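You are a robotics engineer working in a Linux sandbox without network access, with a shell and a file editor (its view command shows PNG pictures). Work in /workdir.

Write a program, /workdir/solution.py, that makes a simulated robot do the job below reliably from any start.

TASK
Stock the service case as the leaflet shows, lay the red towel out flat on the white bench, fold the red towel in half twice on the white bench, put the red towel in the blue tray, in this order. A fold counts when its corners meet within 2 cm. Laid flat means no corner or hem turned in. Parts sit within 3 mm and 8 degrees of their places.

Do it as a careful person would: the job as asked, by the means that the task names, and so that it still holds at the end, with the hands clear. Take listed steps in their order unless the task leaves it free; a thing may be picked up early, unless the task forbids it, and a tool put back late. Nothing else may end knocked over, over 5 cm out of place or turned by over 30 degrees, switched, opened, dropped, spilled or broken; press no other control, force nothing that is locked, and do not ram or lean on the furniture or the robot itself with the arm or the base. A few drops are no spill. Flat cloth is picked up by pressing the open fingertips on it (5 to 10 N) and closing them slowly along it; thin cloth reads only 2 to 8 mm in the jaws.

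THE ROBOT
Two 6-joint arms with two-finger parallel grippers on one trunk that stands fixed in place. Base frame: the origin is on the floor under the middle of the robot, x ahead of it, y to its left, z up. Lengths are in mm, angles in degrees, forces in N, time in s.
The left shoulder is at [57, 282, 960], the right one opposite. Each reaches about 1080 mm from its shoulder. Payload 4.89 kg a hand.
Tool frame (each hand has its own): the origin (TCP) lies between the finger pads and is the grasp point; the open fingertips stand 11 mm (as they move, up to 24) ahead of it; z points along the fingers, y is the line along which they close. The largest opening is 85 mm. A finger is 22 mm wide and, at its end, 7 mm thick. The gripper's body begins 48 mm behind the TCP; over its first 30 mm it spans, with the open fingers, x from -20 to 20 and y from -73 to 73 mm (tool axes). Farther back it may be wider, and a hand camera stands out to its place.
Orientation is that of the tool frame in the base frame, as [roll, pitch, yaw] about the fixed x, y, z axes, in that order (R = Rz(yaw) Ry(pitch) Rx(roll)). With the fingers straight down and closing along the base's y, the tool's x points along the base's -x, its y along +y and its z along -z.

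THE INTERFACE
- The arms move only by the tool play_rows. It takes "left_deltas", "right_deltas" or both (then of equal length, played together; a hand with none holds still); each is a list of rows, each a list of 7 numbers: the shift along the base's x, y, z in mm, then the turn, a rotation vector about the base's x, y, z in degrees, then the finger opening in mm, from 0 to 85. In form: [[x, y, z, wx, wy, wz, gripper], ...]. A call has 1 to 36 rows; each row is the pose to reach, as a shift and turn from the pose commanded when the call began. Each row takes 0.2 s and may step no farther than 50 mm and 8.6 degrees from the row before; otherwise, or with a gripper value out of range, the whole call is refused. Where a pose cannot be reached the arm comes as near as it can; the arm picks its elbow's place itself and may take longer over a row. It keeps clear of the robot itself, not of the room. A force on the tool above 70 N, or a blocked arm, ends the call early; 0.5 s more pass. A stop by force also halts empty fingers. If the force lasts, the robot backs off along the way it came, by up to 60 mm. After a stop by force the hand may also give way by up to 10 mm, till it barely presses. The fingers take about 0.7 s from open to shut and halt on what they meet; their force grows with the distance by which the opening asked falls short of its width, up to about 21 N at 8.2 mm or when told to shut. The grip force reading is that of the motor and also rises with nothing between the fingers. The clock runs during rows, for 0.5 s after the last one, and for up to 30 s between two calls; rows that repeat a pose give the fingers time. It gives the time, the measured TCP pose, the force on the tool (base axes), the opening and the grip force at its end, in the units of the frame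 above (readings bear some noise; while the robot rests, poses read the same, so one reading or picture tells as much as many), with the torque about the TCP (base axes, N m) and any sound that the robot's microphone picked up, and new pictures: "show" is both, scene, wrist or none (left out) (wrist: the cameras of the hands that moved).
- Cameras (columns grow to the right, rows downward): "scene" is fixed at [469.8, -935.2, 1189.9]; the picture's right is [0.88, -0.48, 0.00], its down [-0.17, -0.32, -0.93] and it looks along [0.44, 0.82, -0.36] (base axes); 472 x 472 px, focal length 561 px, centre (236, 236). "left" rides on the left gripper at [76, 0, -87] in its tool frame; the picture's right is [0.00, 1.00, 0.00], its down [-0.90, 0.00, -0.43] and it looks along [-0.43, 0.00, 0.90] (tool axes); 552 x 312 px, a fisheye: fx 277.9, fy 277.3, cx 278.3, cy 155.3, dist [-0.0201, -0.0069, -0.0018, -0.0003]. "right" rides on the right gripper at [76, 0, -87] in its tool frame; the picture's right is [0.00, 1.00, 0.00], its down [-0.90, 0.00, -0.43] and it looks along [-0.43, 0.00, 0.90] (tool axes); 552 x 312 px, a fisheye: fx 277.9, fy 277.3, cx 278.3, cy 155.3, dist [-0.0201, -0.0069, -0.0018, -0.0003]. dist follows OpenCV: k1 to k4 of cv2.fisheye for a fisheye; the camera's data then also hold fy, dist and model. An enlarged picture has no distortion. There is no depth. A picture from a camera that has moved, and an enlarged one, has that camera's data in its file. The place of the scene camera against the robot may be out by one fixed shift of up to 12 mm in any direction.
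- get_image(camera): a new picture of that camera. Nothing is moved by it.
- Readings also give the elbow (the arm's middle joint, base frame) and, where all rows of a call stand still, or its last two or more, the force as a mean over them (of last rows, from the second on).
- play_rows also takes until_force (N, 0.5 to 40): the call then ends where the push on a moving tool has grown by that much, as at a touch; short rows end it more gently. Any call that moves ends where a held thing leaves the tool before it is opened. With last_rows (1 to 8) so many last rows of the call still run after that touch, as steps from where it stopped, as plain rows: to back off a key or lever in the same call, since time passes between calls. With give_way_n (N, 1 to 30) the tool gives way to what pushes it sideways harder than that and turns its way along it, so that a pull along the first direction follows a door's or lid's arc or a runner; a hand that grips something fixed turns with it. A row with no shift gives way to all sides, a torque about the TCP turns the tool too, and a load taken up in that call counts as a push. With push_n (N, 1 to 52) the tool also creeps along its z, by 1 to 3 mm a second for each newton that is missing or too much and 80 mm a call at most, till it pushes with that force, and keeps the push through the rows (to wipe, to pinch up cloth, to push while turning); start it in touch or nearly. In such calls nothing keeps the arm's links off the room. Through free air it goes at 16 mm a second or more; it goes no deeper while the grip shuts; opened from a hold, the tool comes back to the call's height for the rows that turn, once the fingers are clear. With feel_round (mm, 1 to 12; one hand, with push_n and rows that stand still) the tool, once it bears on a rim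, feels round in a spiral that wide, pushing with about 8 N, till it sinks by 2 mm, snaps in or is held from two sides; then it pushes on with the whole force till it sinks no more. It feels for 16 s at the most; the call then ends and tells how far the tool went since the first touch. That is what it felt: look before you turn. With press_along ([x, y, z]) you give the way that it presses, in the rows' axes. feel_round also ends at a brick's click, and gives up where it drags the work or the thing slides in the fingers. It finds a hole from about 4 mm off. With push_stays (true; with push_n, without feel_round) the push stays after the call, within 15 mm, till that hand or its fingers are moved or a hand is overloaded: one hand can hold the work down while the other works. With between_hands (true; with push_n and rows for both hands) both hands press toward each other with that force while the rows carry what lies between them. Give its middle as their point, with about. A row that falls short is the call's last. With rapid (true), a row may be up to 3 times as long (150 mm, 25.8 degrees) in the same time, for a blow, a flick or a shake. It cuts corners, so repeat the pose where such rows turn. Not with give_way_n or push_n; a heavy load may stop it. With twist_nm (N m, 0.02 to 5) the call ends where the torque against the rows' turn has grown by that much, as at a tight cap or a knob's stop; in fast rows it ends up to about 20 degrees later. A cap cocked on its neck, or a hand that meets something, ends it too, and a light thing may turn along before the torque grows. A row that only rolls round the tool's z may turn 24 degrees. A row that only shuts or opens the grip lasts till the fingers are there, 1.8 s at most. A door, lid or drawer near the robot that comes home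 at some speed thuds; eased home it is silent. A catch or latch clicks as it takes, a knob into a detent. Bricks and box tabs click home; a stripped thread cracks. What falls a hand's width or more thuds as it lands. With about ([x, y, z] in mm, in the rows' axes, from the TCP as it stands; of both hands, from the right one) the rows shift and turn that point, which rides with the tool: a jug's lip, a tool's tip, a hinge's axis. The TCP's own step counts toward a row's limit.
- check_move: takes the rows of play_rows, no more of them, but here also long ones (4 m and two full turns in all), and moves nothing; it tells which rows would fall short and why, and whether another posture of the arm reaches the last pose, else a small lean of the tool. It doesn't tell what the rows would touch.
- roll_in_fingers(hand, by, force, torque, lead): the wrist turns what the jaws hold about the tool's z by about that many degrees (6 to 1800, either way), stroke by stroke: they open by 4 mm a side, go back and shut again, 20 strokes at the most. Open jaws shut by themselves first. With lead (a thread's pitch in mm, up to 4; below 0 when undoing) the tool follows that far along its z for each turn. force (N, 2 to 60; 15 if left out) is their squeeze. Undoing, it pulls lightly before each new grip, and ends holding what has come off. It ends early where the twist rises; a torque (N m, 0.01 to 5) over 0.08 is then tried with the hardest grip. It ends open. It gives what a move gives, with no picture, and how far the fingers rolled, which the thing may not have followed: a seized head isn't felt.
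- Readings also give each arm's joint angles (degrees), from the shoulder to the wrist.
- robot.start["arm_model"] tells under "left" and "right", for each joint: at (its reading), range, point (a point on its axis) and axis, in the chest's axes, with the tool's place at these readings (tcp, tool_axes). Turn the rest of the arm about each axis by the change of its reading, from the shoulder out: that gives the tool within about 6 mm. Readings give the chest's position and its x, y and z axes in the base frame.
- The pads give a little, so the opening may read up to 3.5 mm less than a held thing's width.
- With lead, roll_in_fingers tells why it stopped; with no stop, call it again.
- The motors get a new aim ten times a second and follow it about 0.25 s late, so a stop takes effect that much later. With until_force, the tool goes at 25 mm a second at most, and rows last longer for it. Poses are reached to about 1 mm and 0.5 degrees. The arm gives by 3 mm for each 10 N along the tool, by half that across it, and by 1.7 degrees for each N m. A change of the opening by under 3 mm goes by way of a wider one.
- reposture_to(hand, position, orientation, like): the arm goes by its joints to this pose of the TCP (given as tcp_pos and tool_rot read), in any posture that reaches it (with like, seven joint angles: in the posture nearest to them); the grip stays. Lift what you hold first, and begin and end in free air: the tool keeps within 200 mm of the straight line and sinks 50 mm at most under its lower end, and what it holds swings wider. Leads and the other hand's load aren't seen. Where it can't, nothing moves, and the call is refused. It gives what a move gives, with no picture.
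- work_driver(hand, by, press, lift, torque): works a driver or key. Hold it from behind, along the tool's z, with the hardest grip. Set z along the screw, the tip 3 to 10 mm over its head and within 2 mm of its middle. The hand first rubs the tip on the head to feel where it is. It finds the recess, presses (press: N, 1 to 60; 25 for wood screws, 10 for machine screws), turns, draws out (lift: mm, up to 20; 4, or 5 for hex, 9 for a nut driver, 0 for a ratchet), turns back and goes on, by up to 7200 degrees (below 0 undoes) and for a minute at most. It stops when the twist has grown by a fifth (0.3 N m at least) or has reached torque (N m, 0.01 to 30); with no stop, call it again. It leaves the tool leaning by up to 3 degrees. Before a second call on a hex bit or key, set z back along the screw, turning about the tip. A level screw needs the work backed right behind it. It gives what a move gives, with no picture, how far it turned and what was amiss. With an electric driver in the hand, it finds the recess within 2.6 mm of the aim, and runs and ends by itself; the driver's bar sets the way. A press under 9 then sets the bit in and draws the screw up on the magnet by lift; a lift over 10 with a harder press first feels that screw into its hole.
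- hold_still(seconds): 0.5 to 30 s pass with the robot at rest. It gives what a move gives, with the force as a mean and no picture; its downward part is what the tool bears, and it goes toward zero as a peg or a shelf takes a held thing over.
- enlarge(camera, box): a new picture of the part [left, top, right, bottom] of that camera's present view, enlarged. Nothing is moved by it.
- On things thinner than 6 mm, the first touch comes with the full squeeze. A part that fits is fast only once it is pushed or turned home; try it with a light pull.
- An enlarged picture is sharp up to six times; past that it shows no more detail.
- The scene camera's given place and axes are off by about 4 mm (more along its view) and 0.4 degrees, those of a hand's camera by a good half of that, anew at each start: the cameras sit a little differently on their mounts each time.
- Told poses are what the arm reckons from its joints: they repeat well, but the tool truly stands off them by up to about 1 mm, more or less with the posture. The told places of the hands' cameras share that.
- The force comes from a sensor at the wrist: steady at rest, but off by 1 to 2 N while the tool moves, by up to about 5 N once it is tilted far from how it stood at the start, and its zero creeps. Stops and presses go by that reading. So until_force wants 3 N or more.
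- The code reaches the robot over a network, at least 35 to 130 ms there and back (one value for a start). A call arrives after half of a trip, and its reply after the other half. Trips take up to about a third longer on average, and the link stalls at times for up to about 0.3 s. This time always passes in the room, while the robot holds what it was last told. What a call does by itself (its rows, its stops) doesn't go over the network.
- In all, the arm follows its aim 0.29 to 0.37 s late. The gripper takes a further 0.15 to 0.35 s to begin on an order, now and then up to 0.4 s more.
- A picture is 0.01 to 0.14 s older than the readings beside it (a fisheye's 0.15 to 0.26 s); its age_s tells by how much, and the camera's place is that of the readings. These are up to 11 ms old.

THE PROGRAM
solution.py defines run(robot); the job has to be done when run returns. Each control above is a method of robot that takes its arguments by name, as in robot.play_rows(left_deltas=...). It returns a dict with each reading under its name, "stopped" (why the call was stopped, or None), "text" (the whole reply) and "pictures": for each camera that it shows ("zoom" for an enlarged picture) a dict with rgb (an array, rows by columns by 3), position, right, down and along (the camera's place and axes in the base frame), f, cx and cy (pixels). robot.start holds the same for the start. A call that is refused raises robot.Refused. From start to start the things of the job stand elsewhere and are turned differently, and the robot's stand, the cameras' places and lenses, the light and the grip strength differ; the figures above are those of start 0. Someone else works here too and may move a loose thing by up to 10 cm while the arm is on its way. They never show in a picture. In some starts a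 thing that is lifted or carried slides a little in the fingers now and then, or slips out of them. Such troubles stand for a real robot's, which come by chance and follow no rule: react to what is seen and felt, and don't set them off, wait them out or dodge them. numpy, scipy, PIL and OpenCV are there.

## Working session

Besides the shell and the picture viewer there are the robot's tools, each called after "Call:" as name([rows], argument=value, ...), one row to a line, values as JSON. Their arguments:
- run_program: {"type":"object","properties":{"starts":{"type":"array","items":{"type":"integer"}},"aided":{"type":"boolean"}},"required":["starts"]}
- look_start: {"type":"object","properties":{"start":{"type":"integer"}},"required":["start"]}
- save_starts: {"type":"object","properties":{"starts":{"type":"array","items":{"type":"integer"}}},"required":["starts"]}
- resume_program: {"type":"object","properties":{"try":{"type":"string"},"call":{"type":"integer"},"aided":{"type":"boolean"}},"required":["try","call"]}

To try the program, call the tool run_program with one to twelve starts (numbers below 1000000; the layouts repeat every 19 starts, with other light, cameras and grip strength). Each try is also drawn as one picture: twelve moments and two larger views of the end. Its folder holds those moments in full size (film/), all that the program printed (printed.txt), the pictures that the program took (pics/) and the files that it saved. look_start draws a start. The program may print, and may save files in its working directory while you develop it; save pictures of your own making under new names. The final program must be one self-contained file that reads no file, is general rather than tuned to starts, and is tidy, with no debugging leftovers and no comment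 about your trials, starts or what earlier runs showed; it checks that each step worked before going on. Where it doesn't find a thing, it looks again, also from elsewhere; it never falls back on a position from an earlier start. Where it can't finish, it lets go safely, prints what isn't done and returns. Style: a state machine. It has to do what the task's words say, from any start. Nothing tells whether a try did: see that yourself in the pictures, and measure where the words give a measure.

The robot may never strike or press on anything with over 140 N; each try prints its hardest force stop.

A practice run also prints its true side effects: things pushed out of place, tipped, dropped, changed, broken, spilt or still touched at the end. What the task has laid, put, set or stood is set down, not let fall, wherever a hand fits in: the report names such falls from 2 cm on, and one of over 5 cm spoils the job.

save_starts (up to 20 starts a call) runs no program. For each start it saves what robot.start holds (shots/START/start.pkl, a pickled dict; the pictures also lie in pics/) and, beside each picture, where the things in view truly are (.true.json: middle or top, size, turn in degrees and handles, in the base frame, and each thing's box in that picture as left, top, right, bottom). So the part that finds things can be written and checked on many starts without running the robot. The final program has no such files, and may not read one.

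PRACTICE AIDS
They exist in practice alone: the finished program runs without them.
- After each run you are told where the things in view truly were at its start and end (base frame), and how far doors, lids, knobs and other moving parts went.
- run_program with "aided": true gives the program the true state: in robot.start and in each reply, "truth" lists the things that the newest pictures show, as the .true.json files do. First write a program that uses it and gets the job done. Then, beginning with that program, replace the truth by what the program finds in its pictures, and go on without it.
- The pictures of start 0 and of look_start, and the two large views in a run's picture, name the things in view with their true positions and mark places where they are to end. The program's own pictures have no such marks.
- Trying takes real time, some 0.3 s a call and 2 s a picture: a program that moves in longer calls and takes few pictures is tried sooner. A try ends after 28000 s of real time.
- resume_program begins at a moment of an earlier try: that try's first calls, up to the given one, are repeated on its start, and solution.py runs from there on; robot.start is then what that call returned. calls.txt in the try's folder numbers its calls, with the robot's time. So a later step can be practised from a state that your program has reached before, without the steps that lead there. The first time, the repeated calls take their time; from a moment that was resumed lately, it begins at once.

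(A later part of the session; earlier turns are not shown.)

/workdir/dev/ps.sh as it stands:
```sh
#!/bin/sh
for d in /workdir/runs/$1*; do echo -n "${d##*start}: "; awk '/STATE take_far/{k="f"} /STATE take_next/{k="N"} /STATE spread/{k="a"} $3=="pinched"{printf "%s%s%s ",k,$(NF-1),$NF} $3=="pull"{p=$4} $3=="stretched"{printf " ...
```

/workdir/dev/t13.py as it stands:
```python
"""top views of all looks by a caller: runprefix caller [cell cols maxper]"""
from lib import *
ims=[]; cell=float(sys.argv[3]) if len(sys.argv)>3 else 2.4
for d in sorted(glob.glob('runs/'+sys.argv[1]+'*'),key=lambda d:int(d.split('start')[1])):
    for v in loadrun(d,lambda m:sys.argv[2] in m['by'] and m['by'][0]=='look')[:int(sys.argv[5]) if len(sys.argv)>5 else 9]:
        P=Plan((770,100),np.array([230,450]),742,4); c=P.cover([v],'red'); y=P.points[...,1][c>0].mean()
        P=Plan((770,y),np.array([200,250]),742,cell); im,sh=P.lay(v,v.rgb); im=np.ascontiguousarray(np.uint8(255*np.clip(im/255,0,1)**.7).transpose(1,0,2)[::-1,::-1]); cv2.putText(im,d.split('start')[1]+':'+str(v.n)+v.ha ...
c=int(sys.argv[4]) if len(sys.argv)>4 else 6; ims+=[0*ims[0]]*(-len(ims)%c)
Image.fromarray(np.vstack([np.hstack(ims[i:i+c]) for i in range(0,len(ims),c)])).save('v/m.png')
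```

Call:
run_program(starts=[2,3,7,10,11,12,14,15], aided=true)

```text
start 2: the program ran to its end; ended at 553 s after 267 calls; force stops 0; side effects: shop towel is still touched; picture: runs/043_start2/film.png
truly, at the start (base frame, mm): service case middle [938.0, -344.0, 756.0], turned -61.0 degrees; belt carton middle [722.0, -295.0, 775.0], turned -151.0 degrees; rod oil bottle middle [694.0, -157.0, 778.0], turned 46.0 degrees; swab tube middle [752.0, -240.0, 781.0], turned -96.0 degrees; spare feed motor middle [642.0, -364.0, 769.0], turned 174.0 degrees; grease pot middle [786.0, -523.0, 758.0], turned 148.0 degrees; fuse carton middle [645.0, -311.0, 760.0], turned -91.0 degrees; flanged idler middle [692.0, -407.0, 749.0], turned 58.0 degrees; idler spring middle [771.0, -437.0, 761.0], turned -177.0 degrees; small tape roll middle [674.0, -537.0, 749.0], turned 51.0 degrees; red towel middle [735.0, 224.0, 761.0], its own corners [[712.0, 249.0, 742.0], [665.0, 132.0, 741.0], [698.0, 138.0, 771.0], [831.0, 353.0, 743.0]], 27% lying open; white bench top [945.0, -50.0, 740.0], turned -90.0 degrees; blue tray top [995.0, 208.0, 744.0], turned -73.0 degrees; spring stand middle [655.0, -475.0, 749.0], turned 0.0 degrees
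truly, at the end (base frame, mm): service case middle [938.0, -344.0, 756.0], turned -61.0 degrees; belt carton middle [722.0, -295.0, 775.0], turned -151.0 degrees; rod oil bottle middle [694.0, -157.0, 778.0], turned 46.0 degrees; swab tube middle [752.0, -240.0, 781.0], turned -96.0 degrees; spare feed motor middle [642.0, -364.0, 769.0], turned 174.0 degrees; grease pot middle [786.0, -523.0, 758.0], turned 148.0 degrees; fuse carton middle [645.0, -311.0, 760.0], turned -91.0 degrees; flanged idler middle [692.0, -407.0, 749.0], turned 58.0 degrees; idler spring middle [771.0, -437.0, 761.0], turned -177.0 degrees; small tape roll middle [674.0, -537.0, 749.0], turned 51.0 degrees; red towel middle [678.0, 76.0, 744.0], its own corners [[633.0, -146.0, 741.0], [791.0, 113.0, 746.0], [638.0, 293.0, 744.0], [834.0, 59.0, 741.0]], 51% lying open; white bench top [945.0, -50.0, 740.0], turned -90.0 degrees; spring stand middle [655.0, -475.0, 749.0], turned 0.0 degrees
take_far_corner: the towel is not in the fingers
NOT DONE

start 3: the program ran to its end; ended at 510 s after 262 calls; force stops 0; side effects: none; picture: runs/043_start3/film.png
truly, at the start (base frame, mm): service case middle [913.0, -366.0, 756.0], turned -88.0 degrees; belt carton middle [662.0, -255.0, 775.0], turned -160.0 degrees; rod oil bottle middle [759.0, -505.0, 778.0], turned -152.0 degrees; swab tube middle [774.0, -167.0, 781.0], turned -131.0 degrees; spare feed motor middle [687.0, -145.0, 769.0], turned 1.0 degrees; grease pot middle [765.0, -386.0, 758.0], turned -159.0 degrees; fuse carton middle [858.0, -544.0, 760.0], turned -18.0 degrees; flanged idler middle [640.0, -134.0, 749.0], turned 87.0 degrees; idler spring middle [771.0, -453.0, 761.0], turned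 -4.0 degrees; small tape roll middle [689.0, -341.0, 749.0], turned -131.0 degrees; red towel middle [745.0, 343.0, 759.0], its own corners [[707.0, 375.0, 741.0], [697.0, 231.0, 741.0], [747.0, 250.0, 771.0], [821.0, 461.0, 741.0]], 30% lying open; white bench top [945.0, -50.0, 740.0], turned -90.0 degrees; blue tray top [1066.0, 171.0, 744.0], turned -103.0 degrees; spring stand middle [655.0, -475.0, 749.0], turned 0.0 degrees
truly, at the end (base frame, mm): service case middle [913.0, -366.0, 756.0], turned -88.0 degrees; belt carton middle [662.0, -255.0, 775.0], turned -160.0 degrees; rod oil bottle middle [759.0, -505.0, 778.0], turned -152.0 degrees; swab tube middle [774.0, -167.0, 781.0], turned -131.0 degrees; spare feed motor middle [687.0, -145.0, 769.0], turned 1.0 degrees; grease pot middle [765.0, -386.0, 758.0], turned -159.0 degrees; fuse carton middle [858.0, -544.0, 760.0], turned -18.0 degrees; flanged idler middle [640.0, -135.0, 749.0], turned 88.0 degrees; idler spring middle [771.0, -453.0, 761.0], turned -4.0 degrees; small tape roll middle [689.0, -341.0, 749.0], turned -131.0 degrees; red towel middle [759.0, 101.0, 741.0], its own corners [[904.0, -75.0, 743.0], [907.0, 274.0, 748.0], [611.0, 280.0, 743.0], [610.0, -74.0, 746.0]], 100% lying open; white bench top [945.0, -50.0, 740.0], turned -90.0 degrees; blue tray top [1101.0, 169.0, 744.0], turned -90.0 degrees; spring stand middle [655.0, -475.0, 749.0], turned 0.0 degrees
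SHORT 350.5 ['stopped in row 5 (left hand): the held thing left the tool; the commanded pose is now the measured one'] stopped in row 5 (left hand): the held thing left the tool; the commanded pose is now the measured one
take_next_corner: stopped in row 5 (left hand): the held thing left the tool; the commanded pose is now the measured one
NOT DONE

start 7: the program ran to its end; ended at 552 s after 276 calls; force stops 0; side effects: none; picture: runs/043_start7/film.png
truly, at the start (base frame, mm): service case middle [930.0, -302.0, 756.0], turned -99.0 degrees; belt carton middle [731.0, -192.0, 775.0], turned 175.0 degrees; rod oil bottle middle [655.0, -300.0, 778.0], turned 163.0 degrees; swab tube middle [795.0, -215.0, 781.0], turned -74.0 degrees; spare feed motor middle [741.0, -379.0, 769.0], turned -127.0 degrees; grease pot middle [745.0, -135.0, 758.0], turned 97.0 degrees; fuse carton middle [746.0, -451.0, 760.0], turned -68.0 degrees; flanged idler middle [770.0, -509.0, 749.0], turned 178.0 degrees; idler spring middle [674.0, -376.0, 761.0], turned 69.0 degrees; small tape roll middle [888.0, -495.0, 749.0], turned -76.0 degrees; red towel middle [752.0, 257.0, 760.0], its own corners [[727.0, 271.0, 741.0], [724.0, 138.0, 741.0], [754.0, 185.0, 769.0], [822.0, 366.0, 741.0]], 25% lying open; white bench top [945.0, -50.0, 740.0], turned -90.0 degrees; blue tray top [1008.0, 332.0, 744.0], turned -112.0 degrees; spring stand middle [655.0, -475.0, 749.0], turned 0.0 degrees
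truly, at the end (base frame, mm): service case middle [930.0, -302.0, 756.0], turned -99.0 degrees; belt carton middle [731.0, -192.0, 775.0], turned 175.0 degrees; rod oil bottle middle [655.0, -300.0, 778.0], turned 163.0 degrees; swab tube middle [795.0, -215.0, 781.0], turned -74.0 degrees; spare feed motor middle [741.0, -379.0, 769.0], turned -127.0 degrees; grease pot middle [745.0, -135.0, 758.0], turned 97.0 degrees; fuse carton middle [746.0, -451.0, 760.0], turned -68.0 degrees; flanged idler middle [770.0, -509.0, 749.0], turned 178.0 degrees; idler spring middle [674.0, -376.0, 761.0], turned 69.0 degrees; small tape roll middle [888.0, -495.0, 749.0], turned -76.0 degrees; red towel middle [759.0, 102.0, 741.0], its own corners [[611.0, 276.0, 750.0], [615.0, -75.0, 747.0], [908.0, -76.0, 741.0], [895.0, 268.0, 749.0]], 100% lying open; white bench top [945.0, -50.0, 740.0], turned -90.0 degrees; blue tray top [1100.0, 333.0, 744.0], turned -90.0 degrees; spring stand middle [655.0, -475.0, 749.0], turned 0.0 degrees
SHORT 114.1 ['stopped in row 9 (left hand): the held thing left the tool; the commanded pose is now the measured one'] stopped in row 9 (left hand): the held thing left the tool; the commanded pose is now the measured one
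take_far_corner: stopped in row 9 (left hand): the held thing left the tool; the commanded pose is now the measured one
NOT DONE

start 10: the program ran to its end; ended at 377 s after 179 calls; force stops 0; side effects: none; picture: runs/043_start10/film.png
truly, at the start (base frame, mm): service case middle [878.0, -457.0, 756.0], turned -15.0 degrees; belt carton middle [663.0, -156.0, 775.0], turned -17.0 degrees; rod oil bottle middle [748.0, -247.0, 778.0], turned 64.0 degrees; swab tube middle [804.0, -201.0, 781.0], turned -86.0 degrees; spare feed motor middle [643.0, -261.0, 769.0], turned -118.0 degrees; grease pot middle [762.0, -144.0, 758.0], turned -87.0 degrees; fuse carton middle [934.0, -203.0, 760.0], turned 6.0 degrees; flanged idler middle [892.0, -121.0, 749.0], turned 37.0 degrees; idler spring middle [687.0, -416.0, 761.0], turned 125.0 degrees; small tape roll middle [672.0, -343.0, 749.0], turned -76.0 degrees; red towel middle [755.0, 332.0, 760.0], its own corners [[727.0, 345.0, 741.0], [709.0, 214.0, 741.0], [752.0, 252.0, 777.0], [826.0, 439.0, 741.0]], 30% lying open; white bench top [945.0, -50.0, 740.0], turned -90.0 degrees; blue tray top [1102.0, 252.0, 744.0], turned -58.0 degrees; spring stand middle [655.0, -475.0, 749.0], turned 0.0 degrees
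truly, at the end (base frame, mm): service case middle [878.0, -457.0, 756.0], turned -15.0 degrees; belt carton middle [663.0, -156.0, 775.0], turned -17.0 degrees; rod oil bottle middle [748.0, -247.0, 778.0], turned 64.0 degrees; swab tube middle [804.0, -201.0, 781.0], turned -86.0 degrees; spare feed motor middle [643.0, -261.0, 769.0], turned -118.0 degrees; grease pot middle [762.0, -144.0, 758.0], turned -87.0 degrees; fuse carton middle [934.0, -203.0, 760.0], turned 6.0 degrees; flanged idler middle [892.0, -121.0, 749.0], turned 37.0 degrees; idler spring middle [687.0, -416.0, 761.0], turned 125.0 degrees; small tape roll middle [672.0, -343.0, 749.0], turned -76.0 degrees; red towel middle [759.0, 113.0, 741.0], its own corners [[904.0, -60.0, 749.0], [904.0, 287.0, 745.0], [611.0, 292.0, 741.0], [610.0, -65.0, 744.0]], 99% lying open; white bench top [945.0, -50.0, 740.0], turned -90.0 degrees; blue tray top [1101.0, 253.0, 744.0], turned -90.0 degrees; spring stand middle [655.0, -475.0, 749.0], turned 0.0 degrees
NOT DONE

start 11: the program ran to its end; ended at 265 s after 142 calls; force stops 0; side effects: none; picture: runs/043_start11/film.png
truly, at the start (base frame, mm): service case middle [928.0, -350.0, 756.0], turned -67.0 degrees; belt carton middle [689.0, -427.0, 775.0], turned -10.0 degrees; rod oil bottle middle [862.0, -645.0, 778.0], turned -120.0 degrees; swab tube middle [783.0, -355.0, 781.0], turned -78.0 degrees; spare feed motor middle [690.0, -362.0, 769.0], turned 6.0 degrees; grease pot middle [675.0, -258.0, 758.0], turned -176.0 degrees; fuse carton middle [963.0, -558.0, 760.0], turned 84.0 degrees; flanged idler middle [829.0, -556.0, 749.0], turned -10.0 degrees; idler spring middle [727.0, -179.0, 761.0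], turned -46.0 degrees; small tape roll middle [753.0, -543.0, 749.0], turned 121.0 degrees; red towel middle [722.0, 265.0, 760.0], its own corners [[701.0, 274.0, 741.0], [651.0, 168.0, 742.0], [713.0, 186.0, 763.0], [831.0, 377.0, 741.0]], 28% lying open; white bench top [945.0, -100.0, 740.0], turned -90.0 degrees; blue tray top [973.0, 114.0, 744.0], turned -101.0 degrees; spring stand middle [655.0, -525.0, 749.0], turned 0.0 degrees
truly, at the end (base frame, mm): service case middle [928.0, -350.0, 756.0], turned -67.0 degrees; belt carton middle [689.0, -427.0, 775.0], turned -10.0 degrees; rod oil bottle middle [862.0, -645.0, 778.0], turned -120.0 degrees; swab tube middle [783.0, -355.0, 781.0], turned -78.0 degrees; spare feed motor middle [690.0, -362.0, 769.0], turned 6.0 degrees; grease pot middle [675.0, -258.0, 758.0], turned -176.0 degrees; fuse carton middle [963.0, -558.0, 760.0], turned 84.0 degrees; flanged idler middle [829.0, -556.0, 749.0], turned -10.0 degrees; idler spring middle [727.0, -179.0, 761.0], turned -46.0 degrees; small tape roll middle [753.0, -543.0, 749.0], turned 121.0 degrees; red towel middle [787.0, 55.0, 741.0], its own corners [[608.0, -92.0, 744.0], [964.0, -92.0, 742.0], [965.0, 201.0, 741.0], [607.0, 205.0, 743.0]], 100% lying open; white bench top [945.0, -100.0, 740.0], turned -90.0 degrees; blue tray top [1101.0, 144.0, 744.0], turned -90.0 degrees; spring stand middle [655.0, -525.0, 749.0], turned 0.0 degrees
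NOT DONE

start 12: the program ran to its end; ended at 400 s after 199 calls; force stops 0; side effects: none; picture: runs/043_start12/film.png
truly, at the start (base frame, mm): service case middle [957.0, -478.0, 756.0], turned -85.0 degrees; belt carton middle [924.0, -320.0, 775.0], turned -69.0 degrees; rod oil bottle middle [809.0, -532.0, 778.0], turned -21.0 degrees; swab tube middle [815.0, -240.0, 781.0], turned -80.0 degrees; spare feed motor middle [919.0, -624.0, 769.0], turned 142.0 degrees; grease pot middle [800.0, -446.0, 758.0], turned 163.0 degrees; fuse carton middle [796.0, -189.0, 760.0], turned 20.0 degrees; flanged idler middle [653.0, -220.0, 749.0], turned 30.0 degrees; idler spring middle [645.0, -370.0, 761.0], turned 107.0 degrees; small tape roll middle [709.0, -404.0, 749.0], turned -169.0 degrees; red towel middle [746.0, 271.0, 759.0], its own corners [[718.0, 309.0, 742.0], [683.0, 166.0, 741.0], [751.0, 178.0, 763.0], [823.0, 382.0, 741.0]], 28% lying open; blue tray top [1062.0, 197.0, 744.0], turned -109.0 degrees; spring stand middle [655.0, -525.0, 749.0], turned 0.0 degrees
truly, at the end (base frame, mm): service case middle [957.0, -478.0, 756.0], turned -85.0 degrees; belt carton middle [924.0, -320.0, 775.0], turned -69.0 degrees; rod oil bottle middle [809.0, -532.0, 778.0], turned -21.0 degrees; swab tube middle [815.0, -240.0, 781.0], turned -80.0 degrees; spare feed motor middle [919.0, -624.0, 769.0], turned 142.0 degrees; grease pot middle [800.0, -446.0, 758.0], turned 163.0 degrees; fuse carton middle [796.0, -189.0, 760.0], turned 20.0 degrees; flanged idler middle [653.0, -220.0, 749.0], turned 30.0 degrees; idler spring middle [645.0, -370.0, 761.0], turned 107.0 degrees; small tape roll middle [709.0, -404.0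, 749.0], turned -169.0 degrees; red towel middle [759.0, 45.0, 741.0], its own corners [[904.0, -130.0, 747.0], [905.0, 218.0, 741.0], [612.0, 224.0, 742.0], [609.0, -130.0, 741.0]], 99% lying open; white bench top [945.0, -100.0, 740.0], turned -90.0 degrees; blue tray top [1102.0, 197.0, 744.0], turned -90.0 degrees; spring stand middle [655.0, -525.0, 749.0], turned 0.0 degrees
NOT DONE

start 14: the program ran to its end; ended at 268 s after 144 calls; force stops 0; side effects: none; picture: runs/043_start14/film.png
truly, at the start (base frame, mm): service case middle [929.0, -284.0, 756.0], turned -91.0 degrees; belt carton middle [803.0, -151.0, 775.0], turned -15.0 degrees; rod oil bottle middle [789.0, -206.0, 778.0], turned 101.0 degrees; swab tube middle [737.0, -308.0, 781.0], turned -105.0 degrees; spare feed motor middle [702.0, -564.0, 769.0], turned 155.0 degrees; grease pot middle [875.0, -438.0, 758.0], turned -4.0 degrees; fuse carton middle [676.0, -395.0, 760.0], turned 117.0 degrees; flanged idler middle [676.0, -248.0, 749.0], turned -27.0 degrees; idler spring middle [782.0, -299.0, 761.0], turned -39.0 degrees; small tape roll middle [934.0, -508.0, 749.0], turned 74.0 degrees; red towel middle [739.0, 311.0, 759.0], its own corners [[713.0, 345.0, 741.0], [654.0, 223.0, 742.0], [705.0, 237.0, 770.0], [871.0, 393.0, 743.0]], 29% lying open; white bench top [945.0, -50.0, 740.0], turned -90.0 degrees; blue tray top [1068.0, 282.0, 744.0], turned -109.0 degrees; spring stand middle [655.0, -475.0, 749.0], turned 0.0 degrees
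truly, at the end (base frame, mm): service case middle [929.0, -284.0, 756.0], turned -91.0 degrees; belt carton middle [803.0, -151.0, 775.0], turned -15.0 degrees; rod oil bottle middle [789.0, -206.0, 778.0], turned 101.0 degrees; swab tube middle [737.0, -308.0, 781.0], turned -105.0 degrees; spare feed motor middle [702.0, -564.0, 769.0], turned 155.0 degrees; grease pot middle [875.0, -438.0, 758.0], turned -4.0 degrees; fuse carton middle [676.0, -395.0, 760.0], turned 117.0 degrees; flanged idler middle [676.0, -248.0, 749.0], turned -27.0 degrees; idler spring middle [782.0, -299.0, 761.0], turned -39.0 degrees; small tape roll middle [934.0, -508.0, 749.0], turned 74.0 degrees; red towel middle [787.0, 82.0, 741.0], its own corners [[964.0, 224.0, 741.0], [609.0, 233.0, 744.0], [607.0, -64.0, 741.0], [964.0, -67.0, 744.0]], 100% lying open; white bench top [945.0, -50.0, 740.0], turned -90.0 degrees; blue tray top [1100.0, 281.0, 744.0], turned -91.0 degrees; spring stand middle [655.0, -475.0, 749.0], turned 0.0 degrees
NOT DONE

start 15: the program ran to its end; ended at 560 s after 260 calls; force stops 0; side effects: shop towel is still touched; picture: runs/043_start15/film.png
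truly, at the start (base frame, mm): service case middle [936.0, -394.0, 756.0], turned -74.0 degrees; belt carton middle [713.0, -537.0, 775.0], turned -42.0 degrees; rod oil bottle middle [884.0, -598.0, 778.0], turned -21.0 degrees; swab tube middle [675.0, -182.0, 781.0], turned -125.0 degrees; spare feed motor middle [706.0, -409.0, 769.0], turned 94.0 degrees; grease pot middle [865.0, -114.0, 758.0], turned 122.0 degrees; fuse carton middle [774.0, -367.0, 760.0], turned 157.0 degrees; flanged idler middle [643.0, -251.0, 749.0], turned 111.0 degrees; idler spring middle [786.0, -463.0, 761.0], turned 88.0 degrees; small tape roll middle [782.0, -235.0, 749.0], turned 49.0 degrees; red towel middle [740.0, 305.0, 761.0], its own corners [[712.0, 347.0, 742.0], [677.0, 198.0, 742.0], [728.0, 224.0, 777.0], [815.0, 407.0, 741.0]], 29% lying open; white bench top [945.0, -50.0, 740.0], turned -90.0 degrees; blue tray top [1011.0, 193.0, 744.0], turned -83.0 degrees; spring stand middle [655.0, -475.0, 749.0], turned 0.0 degrees
truly, at the end (base frame, mm): service case middle [936.0, -394.0, 756.0], turned -74.0 degrees; belt carton middle [713.0, -537.0, 775.0], turned -42.0 degrees; rod oil bottle middle [884.0, -598.0, 778.0], turned -21.0 degrees; swab tube middle [675.0, -182.0, 781.0], turned -125.0 degrees; spare feed motor middle [706.0, -409.0, 769.0], turned 94.0 degrees; grease pot middle [865.0, -114.0, 758.0], turned 122.0 degrees; fuse carton middle [774.0, -367.0, 760.0], turned 157.0 degrees; flanged idler middle [643.0, -251.0, 749.0], turned 111.0 degrees; idler spring middle [786.0, -463.0, 761.0], turned 88.0 degrees; small tape roll middle [782.0, -235.0, 749.0], turned 49.0 degrees; red towel middle [704.0, 136.0, 1016.0], its own corners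 [[668.0, 258.0, 1087.0], [707.0, 23.0, 989.0], [724.0, -54.0, 941.0], [739.0, 257.0, 866.0]], 17% lying open; white bench top [945.0, -50.0, 740.0], turned -90.0 degrees; blue tray top [1102.0, 192.0, 744.0], turned -90.0 degrees
SHORT 137.9 ['stopped in row 8 (left hand): the held thing left the tool; the commanded pose is now the measured one'] stopped in row 8 (left hand): the held thing left the tool; the commanded pose is now the measured one
take_far_corner: stopped in row 8 (left hand): the held thing left the tool; the commanded pose is now the measured one
take_far_corner: the towel is not in the fingers
NOT DONE
```

```bash
cd /workdir; dev/ps.sh 043
```

```text
10: look=0.3 a[2.9,8.8] f[2.9,2.9] <354> f[2.9,2.9] <393> N[2.3,2.3] <289> look=0.96 flat=0.99 
11: look=0.28 a[2.9,8.0] f[2.9,2.9] <394> N[2.9,2.9] <200> look=0.98 flat=1.0 
12: look=0.28 a[1.9,9.0] f[1.9,2.9] <316> f[1.9,2.9] <401> N[1.9,2.6] <278> look=0.97 flat=0.99 
14: look=0.29 a[2.5,8.4] f[2.5,2.8] <399> N[2.5,2.8] <200> look=0.98 flat=1.0 
15: look=0.29 a[1.2,8.8] ! look=0.26 a[7.2,8.8] f[3.6,0.0] ! f[3.6,2.0] <280> f[2.8,2.0] <377> look=0.21 a[6.0,8.0] f[3.6,2.0] <265> 
2: look=0.27 a[2.0,8.2] f[2.0,3.6] <392> f[2.3,3.6] <397> f[2.3,3.3] <380> f[3.3,2.3] <304> f[2.3,0.0] ! f[2.6,2.0] <401> 
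3: look=0.3 a[2.6,7.0] f[2.6,1.9] <393> f[2.9,1.9] <379> f[2.9,2.9] <384> N[1.6,2.9] ! f[2.6,2.9] <400> N[2.6,2.9] <264> look=0.97 flat=1.0 
7: look=0.25 a[0.8,8.7] ! look=0.2 a[2.7,8.7] f[2.7,2.7] <314> f[3.0,2.7] <360> f[3.0,2.3] <351> f[2.7,2.3] <394> N[2.7,1.9] <295> look=0.96 flat=1.0 
```

```bash
cd /workdir && for s in 2 3 15; do echo $s; grep -A1 "STATE take_next" runs/043_start$s/log.txt | grep free | sed 's/array//g; s/[()]//g; s/  */ /g'; done; python3 dev/t13.py "043_start[23]" take_next_corner 2.0 5 9; cp v/m.png v/m1.png; python3 dev/t13.py "043_start15" take_far_corner 2.3 6 12
```

```text
2
160.4 v43 free [[843, 91], 182, 0.82, [100, 100]] 0
244.1 v46 free [[774, 2], 166, 0.78, [44, 100], [824, 115], 182, 0.9, [100, 100]] 0
350.0 v50 free [[768, -11], 161, 0.38, [42, 100], [820, 104], 183, 0.78, [100, 100]] 0
550.4 v57 free [[832, 50], 173, 0.26, [68, 69]] 0
3
187.5 v44 free [[866, 85], 181, 0.64, [100, 100]] 0
268.8 v47 free [[855, 129], 186, 0.83, [100, 100]] 0
336.6 v49 free [[821, 77], 177, 0.73, [68, 100], [790, 142], 205, 0.08, [100, 39]] 1
415.4 v51 free [[833, 60], 176, 0.9, [91, 100], [791, 147], 202, 0.12, [100, 38]] 1
15
380.4 v53 free [[760, 266], 209, 0.59, [54, 100]] 1
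```

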